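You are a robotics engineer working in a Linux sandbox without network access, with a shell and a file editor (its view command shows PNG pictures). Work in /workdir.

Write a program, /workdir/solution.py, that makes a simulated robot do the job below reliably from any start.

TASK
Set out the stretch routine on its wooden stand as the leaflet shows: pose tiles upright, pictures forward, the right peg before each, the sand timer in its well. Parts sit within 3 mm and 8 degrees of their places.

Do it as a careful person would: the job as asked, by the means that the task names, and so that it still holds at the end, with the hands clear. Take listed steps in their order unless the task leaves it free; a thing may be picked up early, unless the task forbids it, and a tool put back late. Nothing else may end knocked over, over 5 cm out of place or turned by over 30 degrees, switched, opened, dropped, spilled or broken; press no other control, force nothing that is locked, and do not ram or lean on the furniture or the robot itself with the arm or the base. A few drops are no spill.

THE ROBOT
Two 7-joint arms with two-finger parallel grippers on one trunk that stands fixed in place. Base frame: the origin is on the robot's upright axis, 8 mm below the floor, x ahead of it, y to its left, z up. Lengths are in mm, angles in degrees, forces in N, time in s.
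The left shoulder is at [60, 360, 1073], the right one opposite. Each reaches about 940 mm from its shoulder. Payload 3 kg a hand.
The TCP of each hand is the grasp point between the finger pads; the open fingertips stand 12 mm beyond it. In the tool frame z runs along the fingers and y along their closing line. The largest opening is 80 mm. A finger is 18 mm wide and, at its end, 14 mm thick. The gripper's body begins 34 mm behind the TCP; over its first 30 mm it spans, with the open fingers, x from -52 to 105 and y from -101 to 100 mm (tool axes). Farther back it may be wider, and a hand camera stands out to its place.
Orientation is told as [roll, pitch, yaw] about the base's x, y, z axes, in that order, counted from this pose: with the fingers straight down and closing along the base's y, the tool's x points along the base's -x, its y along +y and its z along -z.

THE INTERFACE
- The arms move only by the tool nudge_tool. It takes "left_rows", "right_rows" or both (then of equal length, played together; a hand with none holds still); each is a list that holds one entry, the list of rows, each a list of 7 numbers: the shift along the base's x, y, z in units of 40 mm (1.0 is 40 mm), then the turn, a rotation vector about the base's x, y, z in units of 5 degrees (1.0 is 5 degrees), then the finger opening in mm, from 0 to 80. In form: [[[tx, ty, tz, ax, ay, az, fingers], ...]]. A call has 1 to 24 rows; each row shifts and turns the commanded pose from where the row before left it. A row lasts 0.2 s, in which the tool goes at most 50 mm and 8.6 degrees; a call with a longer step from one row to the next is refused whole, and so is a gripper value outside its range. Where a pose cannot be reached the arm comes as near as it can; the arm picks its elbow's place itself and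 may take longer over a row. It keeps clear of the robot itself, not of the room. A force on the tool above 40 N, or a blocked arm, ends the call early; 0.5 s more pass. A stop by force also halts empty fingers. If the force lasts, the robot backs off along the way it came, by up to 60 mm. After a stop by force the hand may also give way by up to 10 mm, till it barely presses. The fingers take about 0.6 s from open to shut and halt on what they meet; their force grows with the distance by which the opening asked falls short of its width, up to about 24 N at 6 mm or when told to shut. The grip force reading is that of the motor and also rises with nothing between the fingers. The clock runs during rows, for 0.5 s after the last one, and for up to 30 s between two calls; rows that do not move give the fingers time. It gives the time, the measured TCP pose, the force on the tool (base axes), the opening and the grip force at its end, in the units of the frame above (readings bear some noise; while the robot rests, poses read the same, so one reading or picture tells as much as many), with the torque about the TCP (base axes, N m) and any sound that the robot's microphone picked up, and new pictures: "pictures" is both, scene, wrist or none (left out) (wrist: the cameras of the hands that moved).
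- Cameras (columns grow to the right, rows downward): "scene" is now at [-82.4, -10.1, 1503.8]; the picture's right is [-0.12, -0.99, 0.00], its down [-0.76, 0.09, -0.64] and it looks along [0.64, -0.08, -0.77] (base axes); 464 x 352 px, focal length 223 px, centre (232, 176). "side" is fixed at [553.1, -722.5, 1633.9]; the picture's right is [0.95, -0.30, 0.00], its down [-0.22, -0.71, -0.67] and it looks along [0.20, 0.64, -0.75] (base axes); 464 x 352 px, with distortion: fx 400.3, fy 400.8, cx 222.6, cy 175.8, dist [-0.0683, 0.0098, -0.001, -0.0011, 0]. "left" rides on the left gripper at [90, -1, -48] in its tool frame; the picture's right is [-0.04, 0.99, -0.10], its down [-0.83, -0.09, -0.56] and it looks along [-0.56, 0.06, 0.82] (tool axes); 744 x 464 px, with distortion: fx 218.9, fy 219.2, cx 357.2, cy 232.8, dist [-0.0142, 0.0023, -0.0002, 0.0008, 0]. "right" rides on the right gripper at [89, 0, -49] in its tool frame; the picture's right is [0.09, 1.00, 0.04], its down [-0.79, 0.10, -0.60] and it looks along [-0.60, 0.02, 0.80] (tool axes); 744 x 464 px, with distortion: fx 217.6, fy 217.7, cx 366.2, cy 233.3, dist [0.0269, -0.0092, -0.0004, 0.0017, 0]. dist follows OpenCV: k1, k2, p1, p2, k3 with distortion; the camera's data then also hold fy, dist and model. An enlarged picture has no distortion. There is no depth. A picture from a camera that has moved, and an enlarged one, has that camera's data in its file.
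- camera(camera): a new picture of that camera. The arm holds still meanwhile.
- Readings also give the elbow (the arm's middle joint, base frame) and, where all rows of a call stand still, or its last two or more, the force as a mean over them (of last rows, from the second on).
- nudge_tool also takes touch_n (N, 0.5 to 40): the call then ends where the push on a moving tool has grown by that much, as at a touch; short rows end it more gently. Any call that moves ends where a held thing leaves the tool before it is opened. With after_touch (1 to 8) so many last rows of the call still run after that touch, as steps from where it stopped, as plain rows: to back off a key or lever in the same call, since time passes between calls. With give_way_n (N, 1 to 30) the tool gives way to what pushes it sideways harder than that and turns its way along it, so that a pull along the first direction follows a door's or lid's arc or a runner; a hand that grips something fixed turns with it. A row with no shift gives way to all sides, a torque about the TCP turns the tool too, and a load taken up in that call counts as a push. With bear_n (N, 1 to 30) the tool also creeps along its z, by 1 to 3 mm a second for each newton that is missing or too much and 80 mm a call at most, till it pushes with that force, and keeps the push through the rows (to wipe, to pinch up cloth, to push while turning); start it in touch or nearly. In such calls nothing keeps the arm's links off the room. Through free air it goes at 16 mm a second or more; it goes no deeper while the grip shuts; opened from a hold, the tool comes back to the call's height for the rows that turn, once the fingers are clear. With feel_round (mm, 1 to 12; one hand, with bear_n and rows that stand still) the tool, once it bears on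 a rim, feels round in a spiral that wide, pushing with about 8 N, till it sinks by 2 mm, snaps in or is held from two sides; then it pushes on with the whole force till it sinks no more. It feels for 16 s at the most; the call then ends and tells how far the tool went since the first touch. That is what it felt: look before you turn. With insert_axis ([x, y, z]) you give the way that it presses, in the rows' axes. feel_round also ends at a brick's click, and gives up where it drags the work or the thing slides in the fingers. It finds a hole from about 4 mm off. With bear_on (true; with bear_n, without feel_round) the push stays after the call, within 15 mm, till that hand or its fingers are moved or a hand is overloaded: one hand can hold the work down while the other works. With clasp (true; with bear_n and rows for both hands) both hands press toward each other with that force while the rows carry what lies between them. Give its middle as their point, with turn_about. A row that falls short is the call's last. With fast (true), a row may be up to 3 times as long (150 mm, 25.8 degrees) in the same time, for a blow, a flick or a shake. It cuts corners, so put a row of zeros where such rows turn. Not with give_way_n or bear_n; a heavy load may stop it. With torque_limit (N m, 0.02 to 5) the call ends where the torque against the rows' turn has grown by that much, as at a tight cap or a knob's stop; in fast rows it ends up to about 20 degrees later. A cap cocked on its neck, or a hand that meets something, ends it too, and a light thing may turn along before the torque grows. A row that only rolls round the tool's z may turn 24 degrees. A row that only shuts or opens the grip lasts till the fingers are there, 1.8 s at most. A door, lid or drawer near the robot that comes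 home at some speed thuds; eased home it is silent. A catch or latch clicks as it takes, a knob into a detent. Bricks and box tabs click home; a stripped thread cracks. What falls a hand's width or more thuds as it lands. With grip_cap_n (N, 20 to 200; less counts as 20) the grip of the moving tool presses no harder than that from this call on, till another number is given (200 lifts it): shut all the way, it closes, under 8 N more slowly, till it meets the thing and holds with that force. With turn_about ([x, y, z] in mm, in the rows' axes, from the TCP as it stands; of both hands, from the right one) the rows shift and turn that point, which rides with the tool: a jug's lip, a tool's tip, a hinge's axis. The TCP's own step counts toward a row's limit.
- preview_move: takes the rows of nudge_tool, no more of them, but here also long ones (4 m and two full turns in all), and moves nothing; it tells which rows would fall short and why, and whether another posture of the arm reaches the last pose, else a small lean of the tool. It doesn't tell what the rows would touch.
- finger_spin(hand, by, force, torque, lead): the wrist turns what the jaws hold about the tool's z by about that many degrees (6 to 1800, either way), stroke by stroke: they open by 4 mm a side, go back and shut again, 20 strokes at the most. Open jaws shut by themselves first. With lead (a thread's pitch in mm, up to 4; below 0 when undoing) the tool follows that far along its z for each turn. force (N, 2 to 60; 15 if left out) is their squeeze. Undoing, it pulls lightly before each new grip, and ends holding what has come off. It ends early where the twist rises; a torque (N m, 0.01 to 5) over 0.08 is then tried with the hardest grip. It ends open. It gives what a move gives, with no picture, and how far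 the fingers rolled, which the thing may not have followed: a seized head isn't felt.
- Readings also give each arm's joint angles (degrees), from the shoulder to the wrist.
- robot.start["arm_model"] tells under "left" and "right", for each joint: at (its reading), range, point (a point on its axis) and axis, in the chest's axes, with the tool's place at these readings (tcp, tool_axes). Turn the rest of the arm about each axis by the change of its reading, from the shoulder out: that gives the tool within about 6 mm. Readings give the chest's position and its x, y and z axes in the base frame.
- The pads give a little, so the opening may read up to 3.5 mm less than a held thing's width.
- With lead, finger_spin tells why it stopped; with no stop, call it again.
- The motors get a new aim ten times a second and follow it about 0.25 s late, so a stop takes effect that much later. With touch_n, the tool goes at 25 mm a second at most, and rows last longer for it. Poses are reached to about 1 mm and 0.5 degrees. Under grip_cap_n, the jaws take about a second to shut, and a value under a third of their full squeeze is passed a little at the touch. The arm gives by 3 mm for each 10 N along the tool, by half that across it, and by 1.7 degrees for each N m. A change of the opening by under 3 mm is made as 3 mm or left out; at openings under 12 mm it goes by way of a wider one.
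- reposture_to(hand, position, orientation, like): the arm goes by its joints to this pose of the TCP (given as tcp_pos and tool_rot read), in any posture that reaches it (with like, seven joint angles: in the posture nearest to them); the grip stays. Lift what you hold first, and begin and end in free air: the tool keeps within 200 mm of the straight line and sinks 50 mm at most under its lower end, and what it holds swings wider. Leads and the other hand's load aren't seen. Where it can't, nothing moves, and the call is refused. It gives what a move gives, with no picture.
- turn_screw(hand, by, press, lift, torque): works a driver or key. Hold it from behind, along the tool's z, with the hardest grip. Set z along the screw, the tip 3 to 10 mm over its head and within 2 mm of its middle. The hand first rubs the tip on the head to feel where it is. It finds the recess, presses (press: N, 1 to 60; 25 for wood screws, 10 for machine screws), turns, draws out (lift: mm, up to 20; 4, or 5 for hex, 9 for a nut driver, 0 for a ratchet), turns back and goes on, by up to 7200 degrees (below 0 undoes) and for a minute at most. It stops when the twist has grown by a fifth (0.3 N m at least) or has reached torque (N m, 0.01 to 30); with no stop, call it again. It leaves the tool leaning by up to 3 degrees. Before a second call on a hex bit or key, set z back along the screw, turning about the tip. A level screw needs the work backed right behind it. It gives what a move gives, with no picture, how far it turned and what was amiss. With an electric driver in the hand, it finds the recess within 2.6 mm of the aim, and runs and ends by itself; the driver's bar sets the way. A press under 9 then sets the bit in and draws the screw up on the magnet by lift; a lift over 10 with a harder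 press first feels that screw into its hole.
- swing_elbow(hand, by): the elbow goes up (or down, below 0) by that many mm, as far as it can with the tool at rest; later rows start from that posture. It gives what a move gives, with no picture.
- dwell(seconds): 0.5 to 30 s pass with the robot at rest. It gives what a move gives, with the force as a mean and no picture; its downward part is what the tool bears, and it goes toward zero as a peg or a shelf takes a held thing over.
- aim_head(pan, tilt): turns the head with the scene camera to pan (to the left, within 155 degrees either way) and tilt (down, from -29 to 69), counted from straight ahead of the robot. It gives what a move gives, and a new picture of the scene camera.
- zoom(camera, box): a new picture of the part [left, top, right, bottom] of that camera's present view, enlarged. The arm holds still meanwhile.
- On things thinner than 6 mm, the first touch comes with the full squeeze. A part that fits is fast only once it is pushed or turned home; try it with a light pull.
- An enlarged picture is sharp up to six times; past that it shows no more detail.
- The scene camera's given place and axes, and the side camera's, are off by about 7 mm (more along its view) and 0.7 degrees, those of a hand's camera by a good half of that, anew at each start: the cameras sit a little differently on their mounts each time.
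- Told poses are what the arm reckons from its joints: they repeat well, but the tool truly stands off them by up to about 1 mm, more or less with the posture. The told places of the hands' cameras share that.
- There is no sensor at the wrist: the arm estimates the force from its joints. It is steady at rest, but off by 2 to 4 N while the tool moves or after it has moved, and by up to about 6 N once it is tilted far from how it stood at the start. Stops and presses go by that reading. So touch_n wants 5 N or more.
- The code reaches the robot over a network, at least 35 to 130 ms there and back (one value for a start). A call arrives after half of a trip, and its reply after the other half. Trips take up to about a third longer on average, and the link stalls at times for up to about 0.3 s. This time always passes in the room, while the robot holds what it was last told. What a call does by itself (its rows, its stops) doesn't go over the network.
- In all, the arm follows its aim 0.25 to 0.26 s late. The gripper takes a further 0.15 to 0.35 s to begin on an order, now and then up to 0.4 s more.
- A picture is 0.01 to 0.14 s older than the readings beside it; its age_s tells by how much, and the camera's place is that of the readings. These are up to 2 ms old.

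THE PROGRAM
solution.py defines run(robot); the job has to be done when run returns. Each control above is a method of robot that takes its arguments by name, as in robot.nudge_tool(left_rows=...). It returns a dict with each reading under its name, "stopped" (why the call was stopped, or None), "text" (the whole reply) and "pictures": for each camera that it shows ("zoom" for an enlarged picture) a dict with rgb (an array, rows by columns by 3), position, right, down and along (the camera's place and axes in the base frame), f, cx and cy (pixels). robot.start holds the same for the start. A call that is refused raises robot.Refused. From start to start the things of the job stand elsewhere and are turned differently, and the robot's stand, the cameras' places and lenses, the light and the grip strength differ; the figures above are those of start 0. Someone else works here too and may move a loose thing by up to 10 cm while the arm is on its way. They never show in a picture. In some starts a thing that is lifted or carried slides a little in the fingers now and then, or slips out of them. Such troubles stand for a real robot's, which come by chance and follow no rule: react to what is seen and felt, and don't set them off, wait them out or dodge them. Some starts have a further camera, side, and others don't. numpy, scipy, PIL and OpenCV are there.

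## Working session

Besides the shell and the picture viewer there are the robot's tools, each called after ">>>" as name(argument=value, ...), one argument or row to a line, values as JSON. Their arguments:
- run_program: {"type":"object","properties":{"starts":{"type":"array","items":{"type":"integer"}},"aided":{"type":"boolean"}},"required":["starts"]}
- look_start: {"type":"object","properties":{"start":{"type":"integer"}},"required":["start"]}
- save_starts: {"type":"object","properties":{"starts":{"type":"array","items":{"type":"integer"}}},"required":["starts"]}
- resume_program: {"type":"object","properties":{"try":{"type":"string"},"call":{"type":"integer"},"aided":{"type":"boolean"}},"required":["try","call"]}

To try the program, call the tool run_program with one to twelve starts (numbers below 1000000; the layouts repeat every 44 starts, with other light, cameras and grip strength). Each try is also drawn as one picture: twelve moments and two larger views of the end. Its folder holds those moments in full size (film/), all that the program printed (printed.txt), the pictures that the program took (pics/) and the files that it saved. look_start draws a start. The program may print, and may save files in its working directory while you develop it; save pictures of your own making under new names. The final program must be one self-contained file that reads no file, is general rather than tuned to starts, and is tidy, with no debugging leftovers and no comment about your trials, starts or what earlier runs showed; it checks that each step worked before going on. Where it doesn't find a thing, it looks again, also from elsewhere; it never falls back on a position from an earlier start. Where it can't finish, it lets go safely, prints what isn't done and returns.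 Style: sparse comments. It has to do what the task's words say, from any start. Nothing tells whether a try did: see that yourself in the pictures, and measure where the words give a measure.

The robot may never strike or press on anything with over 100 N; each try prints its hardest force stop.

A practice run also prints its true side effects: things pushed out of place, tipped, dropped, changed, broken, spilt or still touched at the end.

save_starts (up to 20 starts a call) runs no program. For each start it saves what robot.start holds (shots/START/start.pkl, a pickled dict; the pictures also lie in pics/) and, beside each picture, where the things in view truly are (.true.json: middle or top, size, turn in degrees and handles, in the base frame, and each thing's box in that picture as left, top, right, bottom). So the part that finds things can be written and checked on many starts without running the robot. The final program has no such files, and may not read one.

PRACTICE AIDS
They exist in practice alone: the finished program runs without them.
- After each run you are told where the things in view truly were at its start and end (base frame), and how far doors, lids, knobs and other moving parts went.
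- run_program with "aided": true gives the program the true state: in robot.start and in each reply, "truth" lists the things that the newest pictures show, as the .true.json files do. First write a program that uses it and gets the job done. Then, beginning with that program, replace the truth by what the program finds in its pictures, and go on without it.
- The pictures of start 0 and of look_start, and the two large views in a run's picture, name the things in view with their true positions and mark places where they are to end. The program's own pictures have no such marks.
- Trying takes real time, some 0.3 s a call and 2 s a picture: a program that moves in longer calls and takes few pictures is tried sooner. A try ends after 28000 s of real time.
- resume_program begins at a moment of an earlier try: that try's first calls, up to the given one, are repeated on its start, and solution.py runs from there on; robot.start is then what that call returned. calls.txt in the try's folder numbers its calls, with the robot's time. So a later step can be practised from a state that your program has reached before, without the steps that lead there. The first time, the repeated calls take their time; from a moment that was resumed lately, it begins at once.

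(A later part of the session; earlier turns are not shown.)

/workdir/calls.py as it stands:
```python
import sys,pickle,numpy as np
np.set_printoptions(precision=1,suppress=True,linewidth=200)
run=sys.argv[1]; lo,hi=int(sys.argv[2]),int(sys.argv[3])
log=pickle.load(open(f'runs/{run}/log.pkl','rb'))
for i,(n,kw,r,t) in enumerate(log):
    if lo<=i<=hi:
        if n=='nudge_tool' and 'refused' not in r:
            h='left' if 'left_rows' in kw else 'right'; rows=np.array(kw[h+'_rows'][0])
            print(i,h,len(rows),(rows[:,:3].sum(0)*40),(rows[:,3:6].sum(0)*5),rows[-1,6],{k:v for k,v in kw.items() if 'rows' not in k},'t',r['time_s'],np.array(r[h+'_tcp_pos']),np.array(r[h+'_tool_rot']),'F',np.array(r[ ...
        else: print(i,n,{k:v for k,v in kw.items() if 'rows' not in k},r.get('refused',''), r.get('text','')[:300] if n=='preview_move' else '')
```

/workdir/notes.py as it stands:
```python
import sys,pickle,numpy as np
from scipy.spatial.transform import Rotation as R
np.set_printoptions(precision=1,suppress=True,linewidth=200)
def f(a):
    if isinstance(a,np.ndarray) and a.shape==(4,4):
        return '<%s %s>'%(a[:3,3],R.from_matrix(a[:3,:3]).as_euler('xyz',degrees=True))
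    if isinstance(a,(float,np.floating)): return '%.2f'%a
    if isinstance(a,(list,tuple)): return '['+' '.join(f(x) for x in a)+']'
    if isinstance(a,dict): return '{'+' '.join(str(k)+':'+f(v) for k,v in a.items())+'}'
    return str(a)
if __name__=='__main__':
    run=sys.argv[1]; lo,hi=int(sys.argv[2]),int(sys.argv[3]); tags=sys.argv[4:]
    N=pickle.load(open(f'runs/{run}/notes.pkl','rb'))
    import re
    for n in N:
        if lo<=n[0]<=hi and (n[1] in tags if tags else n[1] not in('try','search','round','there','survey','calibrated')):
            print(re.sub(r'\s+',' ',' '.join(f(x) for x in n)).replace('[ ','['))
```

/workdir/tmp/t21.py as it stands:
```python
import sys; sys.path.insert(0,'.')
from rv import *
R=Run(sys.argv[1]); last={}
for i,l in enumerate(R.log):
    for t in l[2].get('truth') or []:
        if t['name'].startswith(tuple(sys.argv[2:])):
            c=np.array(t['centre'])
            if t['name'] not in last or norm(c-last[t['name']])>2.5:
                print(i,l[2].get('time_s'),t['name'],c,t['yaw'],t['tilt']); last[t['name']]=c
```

>>> run_program(
  starts=[89,91,93,94,96,98,100,103,106,107],
  aided=true,
)

```text
start 89: the program ran to its end; ended at 1445 s after 771 calls; force stops 0; side effects: none; picture: runs/017_start89/film.png
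truly, at the start (base frame, mm): cobra pose tile middle [552.0, -268.0, 857.0], turned -96.0 degrees; left twist pose tile middle [786.0, 216.0, 857.0], turned 83.0 degrees; right twist pose tile middle [601.0, 234.0, 857.0], turned 86.0 degrees; half plank pose tile middle [663.0, 228.0, 857.0], turned -96.0 degrees; child pose tile middle [676.0, -280.0, 857.0], turned 84.0 degrees; down dog pose tile middle [614.0, -274.0, 857.0], turned 84.0 degrees; tall kneeling pose tile middle [724.0, 222.0, 857.0], turned -96.0 degrees; side bend pose tile middle [737.0, -286.0, 857.0], turned 84.0 degrees; breath peg middle [537.0, 117.0, 819.0], turned -81.0 degrees; breath peg middle [567.0, 5.0, 839.0], turned -132.0 degrees; breath peg middle [558.0, -78.0, 839.0], turned 0.0 degrees; breath peg middle [562.0, 160.0, 835.0], turned -83.0 degrees; breath peg middle [550.0, -162.0, 839.0], turned 57.0 degrees; breath peg middle [554.0, -120.0, 839.0], turned -110.0 degrees; breath peg middle [571.0, 47.0, 839.0], turned -164.0 degrees; breath peg middle [563.0, -36.0, 839.0], turned 105.0 degrees
truly, at the end (base frame, mm): cobra pose tile middle [785.0, 109.0, 890.0], turned -95.0 degrees; left twist pose tile middle [778.0, 36.0, 890.0], turned -95.0 degrees; right twist pose tile middle [771.0, -38.0, 890.0], turned -96.0 degrees; half plank pose tile middle [763.0, -112.0, 890.0], turned -95.0 degrees; child pose tile middle [721.0, 114.0, 862.0], turned -96.0 degrees; down dog pose tile middle [714.0, 42.0, 862.0], turned -95.0 degrees; tall kneeling pose tile middle [707.0, -32.0, 862.0], turned -96.0 degrees; side bend pose tile middle [700.0, -106.0, 862.0], turned -96.0 degrees; breath peg middle [668.0, -103.0, 845.0], turned 46.0 degrees; breath peg middle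 [739.0, -35.0, 873.0], turned -142.0 degrees; breath peg middle [746.0, 38.0, 873.0], turned -2.0 degrees; breath peg middle [689.0, 118.0, 845.0], turned -83.0 degrees; breath peg middle [731.0, -109.0, 873.0], turned 53.0 degrees; breath peg middle [682.0, 45.0, 845.0], turned -106.0 degrees; breath peg middle [675.0, -29.0, 845.0], turned -175.0 degrees; breath peg middle [752.0, 112.0, 873.0], turned 98.0 degrees
the pink tile has slipped out of the fingers
the orange tile has slipped out of the fingers
the pink tile does not seem to be where it was
the yellow tile has slipped out of the fingers
the pink tile has slipped out of the fingers
real 2716 in calls 1312 cpu 654

start 91: the program ran to its end; ended at 1758 s after 958 calls; force stops 0; side effects: none; picture: runs/017_start91/film.png
truly, at the start (base frame, mm): cobra pose tile middle [824.0, -301.0, 842.0], turned 90.0 degrees; left twist pose tile middle [638.0, -301.0, 842.0], turned -90.0 degrees; right twist pose tile middle [640.0, 203.0, 842.0], turned -90.0 degrees; half plank pose tile middle [764.0, 203.0, 842.0], turned -90.0 degrees; child pose tile middle [826.0, 203.0, 842.0], turned -90.0 degrees; down dog pose tile middle [762.0, -301.0, 842.0], turned -90.0 degrees; tall kneeling pose tile middle [702.0, 203.0, 842.0], turned 90.0 degrees; side bend pose tile middle [700.0, -301.0, 842.0], turned 90.0 degrees; breath peg middle [627.0, 56.0, 824.0], turned -169.0 degrees; breath peg middle [627.0, -70.0, 824.0], turned 107.0 degrees; breath peg middle [626.0, -154.0, 824.0], turned 140.0 degrees; breath peg middle [618.0, 134.0, 820.0], turned -149.0 degrees; breath peg middle [626.0, -112.0, 824.0], turned 128.0 degrees; breath peg middle [626.0, -196.0, 824.0],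 turned -94.0 degrees; breath peg middle [627.0, 14.0, 824.0], turned -90.0 degrees; breath peg middle [627.0, -28.0, 824.0], turned -65.0 degrees
truly, at the end (base frame, mm): cobra pose tile middle [834.0, 96.0, 875.0], turned -90.0 degrees; left twist pose tile middle [834.0, 22.0, 875.0], turned -90.0 degrees; right twist pose tile middle [834.0, -53.0, 875.0], turned -91.0 degrees; half plank pose tile middle [833.0, -126.0, 875.0], turned -90.0 degrees; child pose tile middle [770.0, 95.0, 847.0], turned -90.0 degrees; down dog pose tile middle [770.0, 22.0, 847.0], turned -91.0 degrees; tall kneeling pose tile middle [769.0, -52.0, 847.0], turned -90.0 degrees; side bend pose tile middle [769.0, -127.0, 847.0], turned -91.0 degrees; breath peg middle [737.0, -126.0, 830.0], turned -173.0 degrees; breath peg middle [802.0, 22.0, 858.0], turned 104.0 degrees; breath peg middle [737.0, -52.0, 830.0], turned 130.0 degrees; breath peg middle [738.0, 96.0, 830.0], turned -129.0 degrees; breath peg middle [801.0, -126.0, 858.0], turned 140.0 degrees; breath peg middle [738.0, 22.0, 830.0], turned -97.0 degrees; breath peg middle [801.0, -52.0, 858.0], turned -82.0 degrees; breath peg middle [802.0, 95.0, 858.0], turned -65.0 degrees
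the pink tile has slipped out of the fingers
the pink tile has slipped out of the fingers
the pink tile has slipped out of the fingers
the pink tile has slipped out of the fingers
the yellow tile has slipped out of the fingers
the left arm did not get there: out of reach
the white peg has slipped out of the fingers
real 2535 in calls 1635 cpu 401

start 93: the program ran to its end; ended at 1706 s after 966 calls; force stops 0; side effects: none; picture: runs/017_start93/film.png
truly, at the start (base frame, mm): cobra pose tile middle [784.0, -340.0, 842.0], turned -90.0 degrees; left twist pose tile middle [723.0, 165.0, 842.0], turned -90.0 degrees; right twist pose tile middle [847.0, 164.0, 842.0], turned 90.0 degrees; half plank pose tile middle [722.0, -339.0, 842.0], turned -90.0 degrees; child pose tile middle [846.0, -340.0, 842.0], turned -90.0 degrees; down dog pose tile middle [660.0, -339.0, 842.0], turned 91.0 degrees; tall kneeling pose tile middle [785.0, 164.0, 842.0], turned -90.0 degrees; side bend pose tile middle [661.0, 165.0, 842.0], turned 90.0 degrees; breath peg middle [649.0, 18.0, 824.0], turned 178.0 degrees; breath peg middle [649.0, -66.0, 824.0], turned -90.0 degrees; breath peg middle [648.0, -108.0, 824.0], turned 13.0 degrees; breath peg middle [682.0, 84.0, 820.0], turned 169.0 degrees; breath peg middle [648.0, -150.0, 824.0], turned -90.0 degrees; breath peg middle [684.0, -223.0, 810.0], turned 83.0 degrees; breath peg middle [649.0, -24.0, 824.0], turned -90.0 degrees; breath peg middle [648.0, -192.0, 824.0], turned -111.0 degrees
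truly, at the end (base frame, mm): cobra pose tile middle [856.0, 57.0, 875.0], turned -90.0 degrees; left twist pose tile middle [856.0, -17.0, 875.0], turned -90.0 degrees; right twist pose tile middle [856.0, -90.0, 875.0], turned -90.0 degrees; half plank pose tile middle [856.0, -164.0, 875.0], turned -90.0 degrees; child pose tile middle [792.0, 57.0, 847.0], turned -90.0 degrees; down dog pose tile middle [792.0, -16.0, 847.0], turned -90.0 degrees; tall kneeling pose tile middle [792.0, -91.0, 847.0], turned -90.0 degrees; side bend pose tile middle [792.0, -164.0, 847.0], turned -90.0 degrees; breath peg middle [824.0, 57.0, 858.0], turned 175.0 degrees; breath peg middle [824.0, -17.0, 858.0], turned -90.0 degrees; breath peg middle [760.0, -91.0, 830.0], turned 14.0 degrees; breath peg middle [824.0, -165.0, 858.0], turned 170.0 degrees; breath peg middle [760.0, 57.0, 830.0], turned -90.0 degrees; breath peg middle [760.0, -164.0, 830.0], turned 60.0 degrees; breath peg middle [824.0, -91.0, 858.0], turned -88.0 degrees; breath peg middle [760.0, -17.0, 830.0], turned -113.0 degrees
the pink tile has slipped out of the fingers
the pink tile has slipped out of the fingers
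the pink tile has slipped out of the fingers
the orange tile has slipped out of the fingers
real 2414 in calls 1671 cpu 269

start 94: the program ran to its end; ended at 2310 s after 1241 calls; force stops 0; side effects: none; picture: runs/017_start94/film.png
truly, at the start (base frame, mm): cobra pose tile middle [687.0, 299.0, 843.0], turned 92.0 degrees; left twist pose tile middle [763.0, -203.0, 843.0], turned 92.0 degrees; right twist pose tile middle [825.0, -201.0, 843.0], turned -88.0 degrees; half plank pose tile middle [749.0, 301.0, 843.0], turned 92.0 degrees; child pose tile middle [887.0, -200.0, 843.0], turned -88.0 degrees; down dog pose tile middle [811.0, 302.0, 843.0], turned 92.0 degrees; tall kneeling pose tile middle [873.0, 304.0, 843.0], turned -88.0 degrees; side bend pose tile middle [701.0, -205.0, 843.0], turned 92.0 degrees; breath peg middle [679.0, 152.0, 825.0], turned -88.0 degrees; breath peg middle [705.0, 68.0, 821.0], turned 178.0 degrees; breath peg middle [685.0, -58.0, 825.0], turned -88.0 degrees; breath peg middle [716.0, 179.0, 811.0], turned 93.0 degrees; breath peg middle [684.0, -16.0, 825.0], turned -88.0 degrees; breath peg middle [686.0, -100.0, 825.0], turned -88.0 degrees; breath peg middle [680.0, 110.0, 825.0], turned -88.0 degrees; breath peg middle [700.0, 26.0, 825.0], turned -124.0 degrees
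truly, at the end (base frame, mm): cobra pose tile middle [885.0, 198.0, 876.0], turned -89.0 degrees; left twist pose tile middle [887.0, 123.0, 876.0], turned -88.0 degrees; right twist pose tile middle [889.0, 50.0, 876.0], turned -88.0 degrees; half plank pose tile middle [891.0, -24.0, 876.0], turned -88.0 degrees; child pose tile middle [821.0, 195.0, 848.0], turned -89.0 degrees; down dog pose tile middle [823.0, 122.0, 848.0], turned -88.0 degrees; tall kneeling pose tile middle [825.0, 47.0, 848.0], turned -87.0 degrees; side bend pose tile middle [827.0, -26.0, 848.0], turned -89.0 degrees; breath peg middle [853.0, 197.0, 859.0], turned -102.0 degrees; breath peg middle [857.0, 48.0, 859.0], turned 173.0 degrees; breath peg middle [855.0, 123.0, 859.0], turned -81.0 degrees; breath peg middle [789.0, 195.0, 831.0], turned 122.0 degrees; breath peg middle [859.0, -25.0, 859.0], turned -89.0 degrees; breath peg middle [791.0, 121.0, 831.0], turned -70.0 degrees; breath peg middle [793.0, 47.0, 831.0], turned -91.0 degrees; breath peg middle [795.0, -27.0, 831.0], turned -103.0 degrees
the blue tile has slipped out of the fingers
the blue tile has slipped out of the fingers
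the grey tile has slipped out of the fingers
the red peg has slipped out of the fingers
the black peg has slipped out of the fingers
the hand met something on its way to the black peg
real 3356 in calls 2113 cpu 702

start 96: the program ran to its end; ended at 1267 s after 751 calls; force stops 0; side effects: none; picture: runs/017_start96/film.png
truly, at the start (base frame, mm): cobra pose tile middle [764.0, -303.0, 843.0], turned -96.0 degrees; left twist pose tile middle [878.0, 192.0, 843.0], turned -96.0 degrees; right twist pose tile middle [887.0, -316.0, 843.0], turned -96.0 degrees; half plank pose tile middle [754.0, 205.0, 843.0], turned -96.0 degrees; child pose tile middle [826.0, -309.0, 843.0], turned -96.0 degrees; down dog pose tile middle [939.0, 186.0, 843.0], turned -96.0 degrees; tall kneeling pose tile middle [816.0, 199.0, 843.0], turned -96.0 degrees; side bend pose tile middle [702.0, -296.0, 843.0], turned -96.0 degrees; breath peg middle [727.0, 60.0, 825.0], turned -96.0 degrees; breath peg middle [719.0, -24.0, 825.0], turned -96.0 degrees; breath peg middle [706.0, -149.0, 825.0], turned -96.0 degrees; breath peg middle [772.0, 119.0, 821.0], turned 2.0 degrees; breath peg middle [710.0, -107.0, 825.0], turned -96.0 degrees; breath peg middle [701.0, -191.0, 825.0], turned -96.0 degrees; breath peg middle [723.0, 18.0, 825.0], turned -96.0 degrees; breath peg middle [714.0, -65.0, 825.0], turned -96.0 degrees
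truly, at the end (base frame, mm): cobra pose tile middle [936.0, 80.0, 876.0], turned -96.0 degrees; left twist pose tile middle [928.0, 7.0, 876.0], turned -96.0 degrees; right twist pose tile middle [920.0, -67.0, 876.0], turned -96.0 degrees; half plank pose tile middle [913.0, -141.0, 876.0], turned -96.0 degrees; child pose tile middle [872.0, 87.0, 848.0], turned -96.0 degrees; down dog pose tile middle [864.0, 13.0, 848.0], turned -96.0 degrees; tall kneeling pose tile middle [857.0, -61.0, 848.0], turned -96.0 degrees; side bend pose tile middle [849.0, -134.0, 848.0], turned -96.0 degrees; breath peg middle [904.0, 84.0, 859.0], turned -100.0 degrees; breath peg middle [825.0, -57.0, 831.0], turned -106.0 degrees; breath peg middle [896.0, 10.0, 859.0], turned -108.0 degrees; breath peg middle [841.0, 90.0, 831.0], turned -51.0 degrees; breath peg middle [881.0, -137.0, 859.0], turned -83.0 degrees; breath peg middle [817.0, -131.0, 831.0], turned -82.0 degrees; breath peg middle [888.0, -64.0, 859.0], turned -94.0 degrees; breath peg middle [833.0, 17.0, 831.0], turned -97.0 degrees
the pink tile has slipped out of the fingers
the teal tile has slipped out of the fingers
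the grey tile has slipped out of the fingers
the white peg has slipped out of the fingers
real 1688 in calls 1237 cpu 150

start 98: the program ran to its end; ended at 2920 s after 1500 calls; force stops 0; side effects: none; picture: runs/017_start98/film.png
truly, at the start (base frame, mm): cobra pose tile middle [728.0, 221.0, 855.0], turned 86.0 degrees; left twist pose tile middle [666.0, 226.0, 855.0], turned -94.0 degrees; right twist pose tile middle [632.0, -277.0, 855.0], turned -94.0 degrees; half plank pose tile middle [570.0, -273.0, 855.0], turned 86.0 degrees; child pose tile middle [694.0, -282.0, 855.0], turned 86.0 degrees; down dog pose tile middle [756.0, -286.0, 855.0], turned 86.0 degrees; tall kneeling pose tile middle [790.0, 217.0, 855.0], turned 86.0 degrees; side bend pose tile middle [604.0, 230.0, 855.0], turned 86.0 degrees; breath peg middle [577.0, 0.0, 837.0], turned 26.0 degrees; breath peg middle [582.0, 84.0, 837.0], turned 101.0 degrees; breath peg middle [568.0, -126.0, 837.0], turned 98.0 degrees; breath peg middle [585.0, 126.0, 837.0], turned 46.0 degrees; breath peg middle [565.0, -168.0, 837.0], turned 135.0 degrees; breath peg middle [571.0, -84.0, 837.0], turned -162.0 degrees; breath peg middle [580.0, 42.0, 837.0], turned -157.0 degrees; breath peg middle [574.0, -42.0, 837.0], turned 92.0 degrees
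truly, at the end (base frame, mm): cobra pose tile middle [830.0, 89.0, 888.0], turned -86.0 degrees; left twist pose tile middle [835.0, 15.0, 888.0], turned -86.0 degrees; right twist pose tile middle [840.0, -58.0, 888.0], turned -86.0 degrees; half plank pose tile middle [808.0, -192.0, 872.0], turned -143.0 degrees; child pose tile middle [767.0, 86.0, 860.0], turned -86.0 degrees; down dog pose tile middle [772.0, 12.0, 860.0], turned -86.0 degrees; tall kneeling pose tile middle [777.0, -62.0, 860.0], turned -86.0 degrees; side bend pose tile middle [782.0, -136.0, 860.0], turned -86.0 degrees; breath peg middle [799.0, 87.0, 871.0], turned 118.0 degrees; breath peg middle [804.0, 13.0, 871.0], turned 146.0 degrees; breath peg middle [784.0, -22.0, 857.0], turned -71.0 degrees; breath peg middle [568.0, -126.0, 837.0], turned 46.0 degrees; breath peg middle [819.0, -145.0, 871.0], turned 161.0 degrees; breath peg middle [762.0, -38.0, 847.0], turned 5.0 degrees; breath peg middle [787.0, -187.0, 847.0], turned 8.0 degrees; breath peg middle [628.0, -115.0, 823.0], turned -60.0 degrees
the green tile has slipped out of the fingers
the white peg has slipped out of the fingers
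the white peg does not seem to be where it was
the white peg does not seem to be where it was
the white peg has slipped out of the fingers
the green tile has slipped out of the fingers
the black peg could not be lifted safely
the stand does not seem to be where it was
the black peg could not be lifted safely
the white peg could not be lifted safely
the black peg could not be lifted safely
the black peg could not be lifted safely
the black peg could not be lifted safely
the black peg could not be lifted safely
CRASH Traceback (most recent call last):
  File "solution.py", line 1846, in run
    _run(Rec())
    ~~~~^^^^^^^
  File "solution.py", line 1785, in run
    stage()
    ~~~~~^^
  File "solution.py", line 1767, in set_out
    self.survey(retry=idle)
    ~~~~~~~~~~~^^^^^^^^^^^^
  File "solution.py", line 1412, in survey
    views = [self.look_from(arm, scene.mat.pose, post)
             ~~~~~~~~~~~~~~^^^^^^^^^^^^^^^^^^^^^^^^^^^
  File "solution.py", line 1347, in look_from
    return arm.look()
           ~~~~~~~~^^
  File "solution.py", line 1000, in look
    view = self.camera.look()
  File "solution.py", line 307, in look
    return View(self.robot.camera(camera=self.name)['pictures'][self.name], self)
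                ~~~~~~~~~~~~~~~~~^^^^^^^^^^^^^^^^^^
  File "solution.py", line 1834, in call
    if len(log) > 1500: raise RuntimeError('too many calls')
                        ^^^^^^^^^^^^^^^^^^^^^^^^^^^^^^^^^^^^
RuntimeError: too many calls

real 6127 in calls 2685 cpu 3074

start 100: the program ran to its end; ended at 1447 s after 826 calls; force stops 0; side effects: none; picture: runs/017_start100/film.png
truly, at the start (base frame, mm): cobra pose tile middle [845.0, -278.0, 849.0], turned 92.0 degrees; left twist pose tile middle [721.0, -282.0, 849.0], turned -88.0 degrees; right twist pose tile middle [830.0, 226.0, 849.0], turned 92.0 degrees; half plank pose tile middle [907.0, -276.0, 849.0], turned 92.0 degrees; child pose tile middle [706.0, 222.0, 849.0], turned 92.0 degrees; down dog pose tile middle [892.0, 227.0, 849.0], turned 92.0 degrees; tall kneeling pose tile middle [783.0, -280.0, 849.0], turned 92.0 degrees; side bend pose tile middle [768.0, 224.0, 849.0], turned -88.0 degrees; breath peg middle [697.0, 117.0, 831.0], turned -133.0 degrees; breath peg middle [701.0, -9.0, 831.0], turned 98.0 degrees; breath peg middle [704.0, -135.0, 831.0], turned 67.0 degrees; breath peg middle [700.0, 33.0, 831.0], turned -12.0 degrees; breath peg middle [703.0, -93.0, 831.0], turned 90.0 degrees; breath peg middle [706.0, -177.0, 831.0], turned 41.0 degrees; breath peg middle [698.0, 75.0, 831.0], turned -13.0 degrees; breath peg middle [702.0, -51.0, 831.0], turned -163.0 degrees
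truly, at the end (base frame, mm): cobra pose tile middle [904.0, 120.0, 882.0], turned -88.0 degrees; left twist pose tile middle [906.0, 46.0, 882.0], turned -88.0 degrees; right twist pose tile middle [908.0, -27.0, 882.0], turned -88.0 degrees; half plank pose tile middle [910.0, -101.0, 882.0], turned -88.0 degrees; child pose tile middle [840.0, 118.0, 854.0], turned -88.0 degrees; down dog pose tile middle [842.0, 44.0, 854.0], turned -88.0 degrees; tall kneeling pose tile middle [844.0, -30.0, 854.0], turned -88.0 degrees; side bend pose tile middle [846.0, -104.0, 854.0], turned -88.0 degrees; breath peg middle [810.0, 44.0, 837.0], turned -133.0 degrees; breath peg middle [874.0, 46.0, 865.0], turned 97.0 degrees; breath peg middle [812.0, -30.0, 837.0], turned 63.0 degrees; breath peg middle [879.0, -102.0, 865.0], turned -11.0 degrees; breath peg middle [808.0, 118.0, 837.0], turned 90.0 degrees; breath peg middle [815.0, -104.0, 837.0], turned 70.0 degrees; breath peg middle [876.0, -28.0, 865.0], turned -10.0 degrees; breath peg middle [872.0, 120.0, 865.0], turned -160.0 degrees
the pink tile has slipped out of the fingers
the pink tile has slipped out of the fingers
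the orange tile has slipped out of the fingers
the green tile has slipped out of the fingers
real 2048 in calls 1464 cpu 189

start 103: the program ran to its end; ended at 2856 s after 1485 calls; force stops 0; side effects: none; picture: runs/017_start103/film.png
truly, at the start (base frame, mm): cobra pose tile middle [734.0, -196.0, 847.0], turned -84.0 degrees; left twist pose tile middle [746.0, 312.0, 847.0], turned -84.0 degrees; right twist pose tile middle [858.0, -183.0, 847.0], turned -84.0 degrees; half plank pose tile middle [622.0, 300.0, 847.0], turned -84.0 degrees; child pose tile middle [796.0, -189.0, 847.0], turned -84.0 degrees; down dog pose tile middle [808.0, 318.0, 847.0], turned -84.0 degrees; tall kneeling pose tile middle [684.0, 306.0, 847.0], turned -84.0 degrees; side bend pose tile middle [673.0, -202.0, 847.0], turned -84.0 degrees; breath peg middle [625.0, 152.0, 829.0], turned -84.0 degrees; breath peg middle [634.0, 69.0, 829.0], turned -84.0 degrees; breath peg middle [646.0, -57.0, 829.0], turned -84.0 degrees; breath peg middle [646.0, 230.0, 815.0], turned 144.0 degrees; breath peg middle [642.0, -15.0, 829.0], turned -84.0 degrees; breath peg middle [670.0, -83.0, 825.0], turned 33.0 degrees; breath peg middle [629.0, 110.0, 829.0], turned -84.0 degrees; breath peg middle [660.0, 29.0, 825.0], turned -112.0 degrees
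truly, at the end (base frame, mm): cobra pose tile middle [827.0, 212.0, 880.0], turned -84.0 degrees; left twist pose tile middle [835.0, 139.0, 880.0], turned -84.0 degrees; right twist pose tile middle [913.0, -180.0, 810.0], turned -84.0 degrees; half plank pose tile middle [849.0, -8.0, 880.0], turned -85.0 degrees; child pose tile middle [763.0, 206.0, 852.0], turned -84.0 degrees; down dog pose tile middle [771.0, 132.0, 852.0], turned -84.0 degrees; tall kneeling pose tile middle [778.0, 58.0, 852.0], turned -85.0 degrees; side bend pose tile middle [786.0, -14.0, 852.0], turned -84.0 degrees; breath peg middle [795.0, 209.0, 863.0], turned -92.0 degrees; breath peg middle [803.0, 135.0, 863.0], turned -85.0 degrees; breath peg middle [746.0, 55.0, 835.0], turned -84.0 degrees; breath peg middle [731.0, 203.0, 835.0], turned 21.0 degrees; breath peg middle [818.0, -11.0, 863.0], turned -71.0 degrees; breath peg middle [754.0, -18.0, 835.0], turned 46.0 degrees; breath peg middle [810.0, 62.0, 863.0], turned -79.0 degrees; breath peg middle [739.0, 130.0, 835.0], turned -129.0 degrees
the pink tile has slipped out of the fingers
the pink tile has slipped out of the fingers
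the pink tile could not be lifted safely
the pink tile met something above its seat
the pink tile has slipped out of the fingers
the yellow tile does not seem to be where it was
the purple tile has slipped out of the fingers
the purple tile has slipped out of the fingers
the right arm did not get there: out of reach
the white peg has slipped out of the fingers
not done: the yellow tile is not in its place
real 4629 in calls 2552 cpu 1231

start 106: the program ran to its end; ended at 2757 s after 1500 calls; force stops 0; side effects: rt peg6 is still touched; picture: runs/017_start106/film.png
truly, at the start (base frame, mm): cobra pose tile middle [820.0, -184.0, 839.0], turned 96.0 degrees; left twist pose tile middle [943.0, -171.0, 839.0], turned 96.0 degrees; right twist pose tile middle [704.0, 310.0, 839.0], turned 96.0 degrees; half plank pose tile middle [758.0, -191.0, 839.0], turned 96.0 degrees; child pose tile middle [765.0, 317.0, 839.0], turned -84.0 degrees; down dog pose tile middle [889.0, 330.0, 839.0], turned 96.0 degrees; tall kneeling pose tile middle [827.0, 324.0, 839.0], turned -84.0 degrees; side bend pose tile middle [881.0, -177.0, 839.0], turned 96.0 degrees; breath peg middle [703.0, 205.0, 821.0], turned 2.0 degrees; breath peg middle [717.0, 79.0, 821.0], turned 58.0 degrees; breath peg middle [708.0, 163.0, 821.0], turned -153.0 degrees; breath peg middle [730.0, -46.0, 821.0], turned -66.0 degrees; breath peg middle [721.0, 38.0, 821.0], turned -122.0 degrees; breath peg middle [766.0, -119.0, 807.0], turned -129.0 degrees; breath peg middle [726.0, -4.0, 821.0], turned 28.0 degrees; breath peg middle [712.0, 121.0, 821.0], turned -149.0 degrees
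truly, at the end (base frame, mm): cobra pose tile middle [876.0, 223.0, 872.0], turned -84.0 degrees; left twist pose tile middle [885.0, 149.0, 872.0], turned -84.0 degrees; right twist pose tile middle [892.0, 76.0, 872.0], turned -84.0 degrees; half plank pose tile middle [901.0, 2.0, 872.0], turned -84.0 degrees; child pose tile middle [813.0, 216.0, 844.0], turned -83.0 degrees; down dog pose tile middle [759.0, -190.0, 839.0], turned -84.0 degrees; tall kneeling pose tile middle [829.0, 68.0, 844.0], turned -84.0 degrees; side bend pose tile middle [837.0, -5.0, 844.0], turned -84.0 degrees; breath peg middle [845.0, 219.0, 855.0], turned -10.0 degrees; breath peg middle [853.0, 145.0, 855.0], turned 54.0 degrees; breath peg middle [861.0, 72.0, 855.0], turned -167.0 degrees; breath peg middle [869.0, -1.0, 855.0], turned -40.0 degrees; breath peg middle [781.0, 212.0, 827.0], turned 68.0 degrees; breath peg middle [742.0, 315.0, 820.0], turned 97.0 degrees; breath peg middle [770.0, 110.0, 829.0], turned 6.0 degrees; breath peg middle [789.0, 139.0, 827.0], turned 155.0 degrees
the white sand timer could not be lifted safely
the pink tile has slipped out of the fingers
the red peg has slipped out of the fingers
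the white peg has slipped out of the fingers
the black peg has slipped out of the fingers
the blue tile has slipped out of the fingers
the blue tile does not go into its seat
the red peg does not seem to be where it was
the red peg met something above its seat
CRASH Traceback (most recent call last):
  File "solution.py", line 1846, in run
    _run(Rec())
    ~~~~^^^^^^^
  File "solution.py", line 1785, in run
    stage()
    ~~~~~^^
  File "solution.py", line 1771, in set_out
    while steps < 90 and self.step():
                         ~~~~~~~~~^^
  File "solution.py", line 1746, in step
    elif move and self.take(move):
                  ~~~~~~~~~^^^^^^
  File "solution.py", line 1513, in take
    if not stuck and self.holds_well(arm, move):
                     ~~~~~~~~~~~~~~~^^^^^^^^^^^
  File "solution.py", line 1524, in holds_well
    self.check_hold(arm, arm.look())
                         ~~~~~~~~^^
  File "solution.py", line 1000, in look
    view = self.camera.look()
  File "solution.py", line 307, in look
    return View(self.robot.camera(camera=self.name)['pictures'][self.name], self)
                ~~~~~~~~~~~~~~~~~^^^^^^^^^^^^^^^^^^
  File "solution.py", line 1834, in call
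    if len(log) > 1500: raise RuntimeError('too many calls')
                        ^^^^^^^^^^^^^^^^^^^^^^^^^^^^^^^^^^^^
RuntimeError: too many calls

real 4322 in calls 2661 cpu 1112

start 107: the program ran to its end; ended at 1254 s after 707 calls; force stops 0; side effects: none; picture: runs/017_start107/film.png
truly, at the start (base frame, mm): cobra pose tile middle [632.0, -269.0, 840.0], turned -89.0 degrees; left twist pose tile middle [687.0, 236.0, 840.0], turned -89.0 degrees; right twist pose tile middle [756.0, -267.0, 840.0], turned -89.0 degrees; half plank pose tile middle [563.0, 234.0, 840.0], turned -89.0 degrees; child pose tile middle [694.0, -268.0, 840.0], turned -89.0 degrees; down dog pose tile middle [749.0, 237.0, 840.0], turned -89.0 degrees; tall kneeling pose tile middle [625.0, 235.0, 840.0], turned -89.0 degrees; side bend pose tile middle [570.0, -270.0, 840.0], turned -89.0 degrees; breath peg middle [553.0, 87.0, 822.0], turned -89.0 degrees; breath peg middle [554.0, 3.0, 822.0], turned -89.0 degrees; breath peg middle [556.0, -123.0, 822.0], turned -89.0 degrees; breath peg middle [571.0, 160.0, 818.0], turned 81.0 degrees; breath peg middle [556.0, -81.0, 822.0], turned -89.0 degrees; breath peg middle [567.0, -198.0, 818.0], turned -24.0 degrees; breath peg middle [554.0, 45.0, 822.0], turned -89.0 degrees; breath peg middle [555.0, -39.0, 822.0], turned -89.0 degrees
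truly, at the end (base frame, mm): cobra pose tile middle [760.0, 130.0, 873.0], turned -90.0 degrees; left twist pose tile middle [760.0, 56.0, 873.0], turned -89.0 degrees; right twist pose tile middle [762.0, -18.0, 873.0], turned -89.0 degrees; half plank pose tile middle [763.0, -92.0, 873.0], turned -89.0 degrees; child pose tile middle [696.0, 129.0, 845.0], turned -89.0 degrees; down dog pose tile middle [697.0, 55.0, 845.0], turned -89.0 degrees; tall kneeling pose tile middle [698.0, -19.0, 845.0], turned -89.0 degrees; side bend pose tile middle [699.0, -93.0, 845.0], turned -89.0 degrees; breath peg middle [727.0, 129.0, 856.0], turned -87.0 degrees; breath peg middle [665.0, -20.0, 828.0], turned -92.0 degrees; breath peg middle [729.0, 55.0, 856.0], turned -88.0 degrees; breath peg middle [663.0, 128.0, 828.0], turned -74.0 degrees; breath peg middle [731.0, -92.0, 856.0], turned -91.0 degrees; breath peg middle [667.0, -93.0, 828.0], turned -72.0 degrees; breath peg middle [729.0, -18.0, 856.0], turned -85.0 degrees; breath peg middle [664.0, 54.0, 828.0], turned -86.0 degrees
the orange tile has slipped out of the fingers
the orange tile has slipped out of the fingers
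the white sand timer has slipped out of the fingers
the white sand timer has slipped out of the fingers
real 2071 in calls 1175 cpu 342
```

```bash
cd /workdir && export OMP_NUM_THREADS=1; python summ.py 017_start98 all | cut -c1-230 | head -48
```

```text
== 017_start98
 [survey 47 missing []]
47 pink tile c1.4 l w52 l10 ->stand g(-1,52.0) 0 ok
69 orange tile c2.1 l w52 l20 ->stand g(-0,51.3) -0 ok
90 yellow tile c2.1 r w52 l20 ->stand g(-0,51.3) 0 ok
113 green tile c2.2 r w52 l20 ->stand g(-0,52.0) (drop) FAIL !128 the green tile has slipped out of the fingers [survey 151 missing []]
151 green tile c2.1 r w52 l1 ->stand g(-0,52.0) ERR@170[2.3 0.5 0. ] 16 PECK16 PECK-0 ok
178 teal tile c1.7 r w52 l20 ->stand g(-0,52.0) -0 ok
202 blue tile c2.2 r w52 l20 ->stand g(0,51.3) 13 -0 ok
229 purple tile c3.7 l w52 l30 ->rack g(-0,52.0) 7 -1 ok
257 purple tile c2.1 l w52 l20 ->stand g(-0,51.3) -0 ok
280 grey tile c2.2 l w52 l20 ->stand g(-0,51.3) -1 -1 ok
305 red peg c1.1 l w14 l30 ->stand g(0,12.9) 0 ok
331 white peg c1.1 l w14 l30 ->stand g(-0,12.9) 0 ok
358 white peg c1.1 r w14 l30 ->stand g(-0,12.9) (drop) FAIL !375 the white peg has slipped out of the fingers [survey 395 missing []]
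395 white peg c1.1 r w14 l30 ->stand g(0,12.9) -0 ok
419 black peg c1.1 l w14 l30 ->stand g(-0,12.9) 0 ok
446 black peg c1.1 r w14 l30 ->stand g(-1,12.9) 0 ok
474 red peg c1.1 l w14 l30 ->stand g(-1,12.9) 0 ok
502 white peg c8.4 l w14 l20 ->rack !507 the white peg does not seem to be where it was [survey 525 missing []]
525 red peg c1.1 l w14 l30 ->stand g(0,12.9) -0 ok
549 white sand timer c1.0 l w26 l30 ->stand g(0,25.5) -1 ok
569 !DRAG white peg c3.2 l by [-25.  43.] pressed 5.9 F[-0. -1.  2.] dragged -1.3 F[-1. -1.  1.] [survey 602 missing []]
602 !DRAG white peg c3.3 r by [-19.  16.] pressed 6.8 F[-1.  1.  2.] dragged -0.1 F[-2. -2. -0.] [survey 632 missing []]
632 !DRAG white peg c3.3 l by [-25.  43.] pressed 5.6 F[ 0. -1.  1.] dragged -1.0 F[ 1. -0. -1.] [survey 665 missing []]
665 !DRAG white peg c3.0 l by [-25.  43.] pressed 5.8 F[-1.  1. -1.] dragged -0.5 F[0. 0. 1.] [survey 695 missing []]
695 white peg c11.2 r w34 l8 ->stand g(1,33.0) SLIDE@716[-6.  0.  3.] ERR@716[ 8.2 -0.6 -0.3] ERR@719[ 7.4  0.4 -0.5] 1 ok
723 white peg c2.9 r w14 l35 ->stand !729 the white peg does not seem to be where it was [survey 749 missing []]
749 !DRAG white peg c2.3 r by [-69.  58.] pressed 7.1 F[-2.  2.  1.] dragged 17.2 F[-2. -2.  1.] [survey 783 missing []]
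783 white peg c2.9 r w14 l35 ->stand g(0,12.6) ERR@796[-0.2  2.9 -0. ] (drop) FAIL !799 the white peg has slipped out of the fingers [survey 817 missing []]
817 green tile c2.1 r w52 l39 ->rack g(-0,52.0) (drop) FAIL !832 the green tile has slipped out of the fingers [survey 850 missing []]
850 black peg c1.4 r w14 l21 ->stand g(-0,13.9) !STUCK !867 the black peg could not be lifted safely !stand7,2 !stand7,2 !stand0,0 !stand0,0 !stand0,0 !stand0,0 !stand0,0 !stand0,0 !stand0,0 !stand0,0 !stand9,3 !stand0,0 !stand0,0
908 white peg c9.9 r w34 l0 ->rack g(0,33.3) 1 ok
933 white peg c4.3 l w14 l25 ->strip g(0,12.6) -1 ok
961 white peg c1.1 l w14 l30 ->stand g(1,12.9) 0 ok
987 black peg c9.3 l w14 l25 ->rack g(0,12.6) 1 ok
1016 black peg c4.5 l w14 l25 ->strip g(-0,12.6) -0 ok
1043 black peg c1.3 r w14 l20 ->stand g(0,12.9) FAIL -1 ok !1081 the stand does not seem to be where it was [survey 1100 missing ['black peg']] [survey 1121 missing []]
1121 black peg c4.2 r w14 l20 ->stand g(-0,13.9) !STUCK !1138 the black peg could not be lifted safely !stand27,6 !stand0,0 !stand0,0 !stand0,0 !stand0,0 !stand0,0 !stand0,0 !stand25,6 !stand26,6 !stand16,4 !stand15,4 !stand18,4 !
1157 white peg c10.4 l w34 l15 ->rack g(0,33.0) 1 ok
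1183 white peg c4.4 r w14 l25 ->strip g(1,12.6) SLIDE@1200[2. 0. 4.] ERR@1200[ 3.6  0.5 -5.3] !REGRIP !1203 the white peg could not be lifted safely !stand16,5 !stand0,0 !stand0,0 !stand0,0 !stand0,0 !stand0,0 !stand0,0 !stand16,5
1247 white peg c5.0 l w14 l25 ->strip g(-0,12.6) -1 ok
1272 white peg c1.1 l w14 l30 ->stand g(-1,12.9) 1 ok
1298 black peg c4.6 r w14 l5 ->stand g(0,13.9) !STUCK !1314 the black peg could not be lifted safely !stand25,6 !stand0,0 !stand0,0 !stand0,0 !stand14,3 !stand14,3 !stand0,0 !stand25,6 !stand25,6 !stand21,6 !stand0,0 !stand16,4 !s
1333 black peg c4.7 r w14 l5 ->stand g(-0,13.6) !STUCK !1347 the black peg could not be lifted safely [survey 1366 missing ['white peg']] [survey 1390 missing []]
1390 black peg c4.8 r w14 l2 ->stand g(-0,13.9) !STUCK !1405 the black peg could not be lifted safely [survey 1426 missing ['white peg']] [survey 1448 missing []]
1448 !DRAG black peg c4.1 r by [-9. 49.] pressed 8.8 F[-2. -3.  1.] dragged 0.7 F[-3. -3.  0.] [survey 1478 missing ['white peg']]
1478 black peg c2.4 r w14 l4 ->stand g(0,13.9) !STUCK !1494 the black peg could not be lifted safely
```

View /workdir/runs/017_start98/film.png

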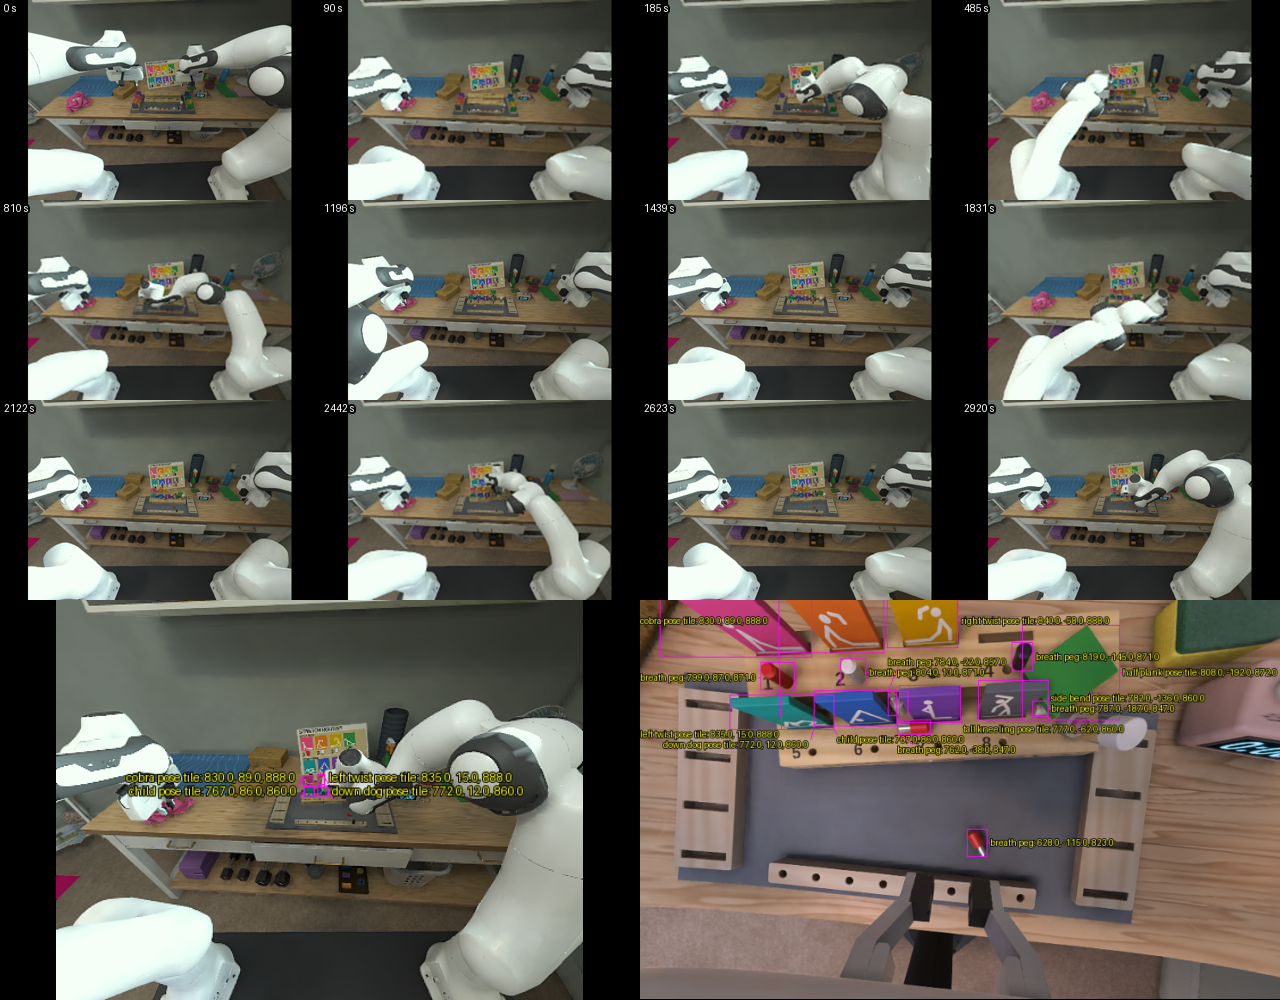

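```bash
cd /workdir && export OMP_NUM_THREADS=1; python calls.py 017_start98 851 869 | cut -c1-220; python notes.py 017_start98 832 868 | cut -c1-200; python tmp/t21.py 017_start98 cobra 'side bend' half | tail -22
```

```text
851 preview_move {}  every row is in reach
852 right 1 [0. 0. 0.] [0. 0. 0.] 44.0 {} t 1530.1 [ 400.4 -500.1 1100.6] [-0.2  0.1 89.9] F [-2.4 -0.2  1. ] w 43.9  
853 right 2 [0.  0.  0.3] [-0. -0. -0.] 22.0 {} t 1531.4 [ 400.4 -500.1 1100.6] [-0.2  0.1 89.9] F [-2.5 -0.2  0.9] w 22.1  
854 right 24 [ 325.1  366.  -158.3] [  15.4   31.5 -162.8] 22.0 {} t 1536.8 [ 725.8 -135.2  942.1] [  1.7  20.  -76.1] F [-1.5 -1.1  0.7] w 22.1  
855 right 7 [ 19.4  21.9 -25.5] [ 0.6  3.6 -9.3] 22.0 {} t 1538.8 [ 745.7 -113.4  915.9] [ -2.   21.4 -86.4] F [-2.9 -1.1  1. ] w 22.1  
856 right 4 [-1.   1.2  1. ] [-0.3 -0.  -0.1] 22.0 {} t 1540.2 [ 744.8 -112.3  917.2] [ -2.   20.9 -86.4] F [-2.  -0.3  0.5] w 22.1  
857 camera {'camera': 'right'}  
858 right 4 [-0.3 -0.2 -8.1] [ 0.1 -0.  -0. ] 22.0 {} t 1541.7 [ 744.  -112.   909.1] [ -2.   20.9 -86.4] F [-2.  -0.3 -0.2] w 22.1  
859 right 8 [ -0.6  -0.2 -21.4] [ 0.1  0.  -0. ] 22.0 {'touch_n': 8} t 1543.9 [ 744.1 -111.8  887.5] [ -2.   20.9 -86.8] F [-1.2 -0.6  1.2] w 22.1  
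860 right 2 [0. 0. 0.] [-0. -0. -0.] 6.0 {} t 1545.3 [ 744.1 -113.1  888.4] [ -1.4  20.9 -86.5] F [-12.5 -14.    8. ] w 13.9  
861 camera {'camera': 'right'}  
862 zoom {'camera': 'right', 'box': [244, 262, 481, 410]}  
863 right 8 [ 0.5 -0.4 22. ] [-0. -0. -0.] 6.0 {'touch_n': 9} t 1546.2 [ 743.2 -113.8  887.9] [ -1.6  20.9 -86.2] F [-3.9 -1.7 -1.4] w 13.9 stopped in row 1 (right hand): the force on the tool changed by as muc 
864 right 4 [ 0.9  0.7 -1.5] [ 0.  -0.2 -0.4] 6.0 {'touch_n': 7} t 1547.0 [ 743.7 -113.3  888.4] [ -1.   21.2 -86.1] F [-5.4 -5.2  4. ] w 13.9 stopped in row 1 (right hand): the force on the tool changed by as muc 
865 right 2 [0. 0. 0.] [-0. -0. -0.] 20.0 {} t 1549.7 [ 743.7 -112.2  885.5] [ -0.7  21.5 -86. ] F [ 0.3 -1.7 -0.2] w 20.1  
866 right 6 [ 0.5  0.  28.5] [-0. -0.  0.] 20.0 {} t 1551.5 [ 743.8 -111.9  917.9] [ -1.8  21.  -86.4] F [-2.4 -0.2 -1.1] w 20.1  
867 right 4 [ 0.4 -1.4 -1. ] [ 0.2 -0.7  0. ] 20.0 {} t 1552.9 [ 743.5 -113.6  916.5] [ -1.3  21.  -86.7] F [-1.9  0.1  0. ] w 20.1  
868 right 24 [ 18.8 -31.4  29.1] [-25.2 -51.4 125.8] 20.0 {} t 1558.2 [ 763.7 -145.   945.4] [ -4.8 -16.4  49.5] F [-1.2 -1.7 -0.1] w 20.1  
869 right 20 [ 17.8 -29.8  20. ] [-58.6 -23.7 114.9] 20.0 {} t 1562.8 [ 781.9 -174.   966.3] [ -0.3  30.3 176.2] F [-2.4 -0.8 -0.9] w 20.1  
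832 put green tile False [-1.1 -1.9 -1.6]
832 trouble the green tile has slipped out of the fingers
850 stand 18 7 <[677.7 -25.2 815.6] [0. 0. -4.5]>
850 move black peg 1.39 right 14 <[743.7 -112.2 887.6] [-178. -21.1 93.5]> wood stand <[741.5 -107.4 853.6] [0. 0. -4.5]>
857 seen black peg <[742.6 -110.8 855.8] [0.6 2.1 -10.8]>
860 gripped black peg -0.06 13.90 [-12.5 -14. 8. ]
862 reference black peg <[743.2 -110.8 855.8] [1.3 -1.1 94. ]> <[743. -108.9 854.9] [1.3 -1.1 94. ]>
863 regrip True
867 trouble the black peg could not be lifted safely
1066 1920.9 side bend pose tile [ 740. -127.  860.] -92.0 0
1131 2083.8 half plank pose tile [ 777. -182.  872.] -104.0 90
1136 2086.6 cobra pose tile [815.  90. 888.] -93.0 0
1201 2217.3 cobra pose tile [821. 100. 888.] -91.0 3
1201 2217.3 half plank pose tile [ 790. -174.  872.] -110.0 90
1201 2217.3 side bend pose tile [ 750. -121.  860.] -91.0 2
1202 2218.5 cobra pose tile [827. 102. 888.] -87.0 1
1202 2218.5 half plank pose tile [ 820. -176.  872.] -114.0 90
1202 2218.5 side bend pose tile [ 775. -123.  860.] -87.0 0
1311 2442.3 cobra pose tile [829.  98. 888.] -87.0 0
1311 2442.3 half plank pose tile [ 812. -180.  872.] -121.0 90
1311 2442.3 side bend pose tile [ 778. -126.  860.] -87.0 0
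1344 2517.6 half plank pose tile [ 811. -183.  872.] -126.0 90
1344 2517.6 side bend pose tile [ 780. -128.  860.] -87.0 0
1345 2518.9 cobra pose tile [830.  95. 888.] -86.0 0
1346 2520.5 half plank pose tile [ 808. -185.  872.] -130.0 90
1398 2666.2 cobra pose tile [828.  92. 888.] -86.0 0
1398 2666.2 half plank pose tile [ 807. -188.  872.] -136.0 90
1398 2666.2 side bend pose tile [ 781. -133.  860.] -86.0 0
1402 2669.1 cobra pose tile [830.  89. 888.] -86.0 1
1402 2669.1 half plank pose tile [ 808. -192.  872.] -141.0 90
1402 2669.1 side bend pose tile [ 782. -136.  860.] -86.0 0
```

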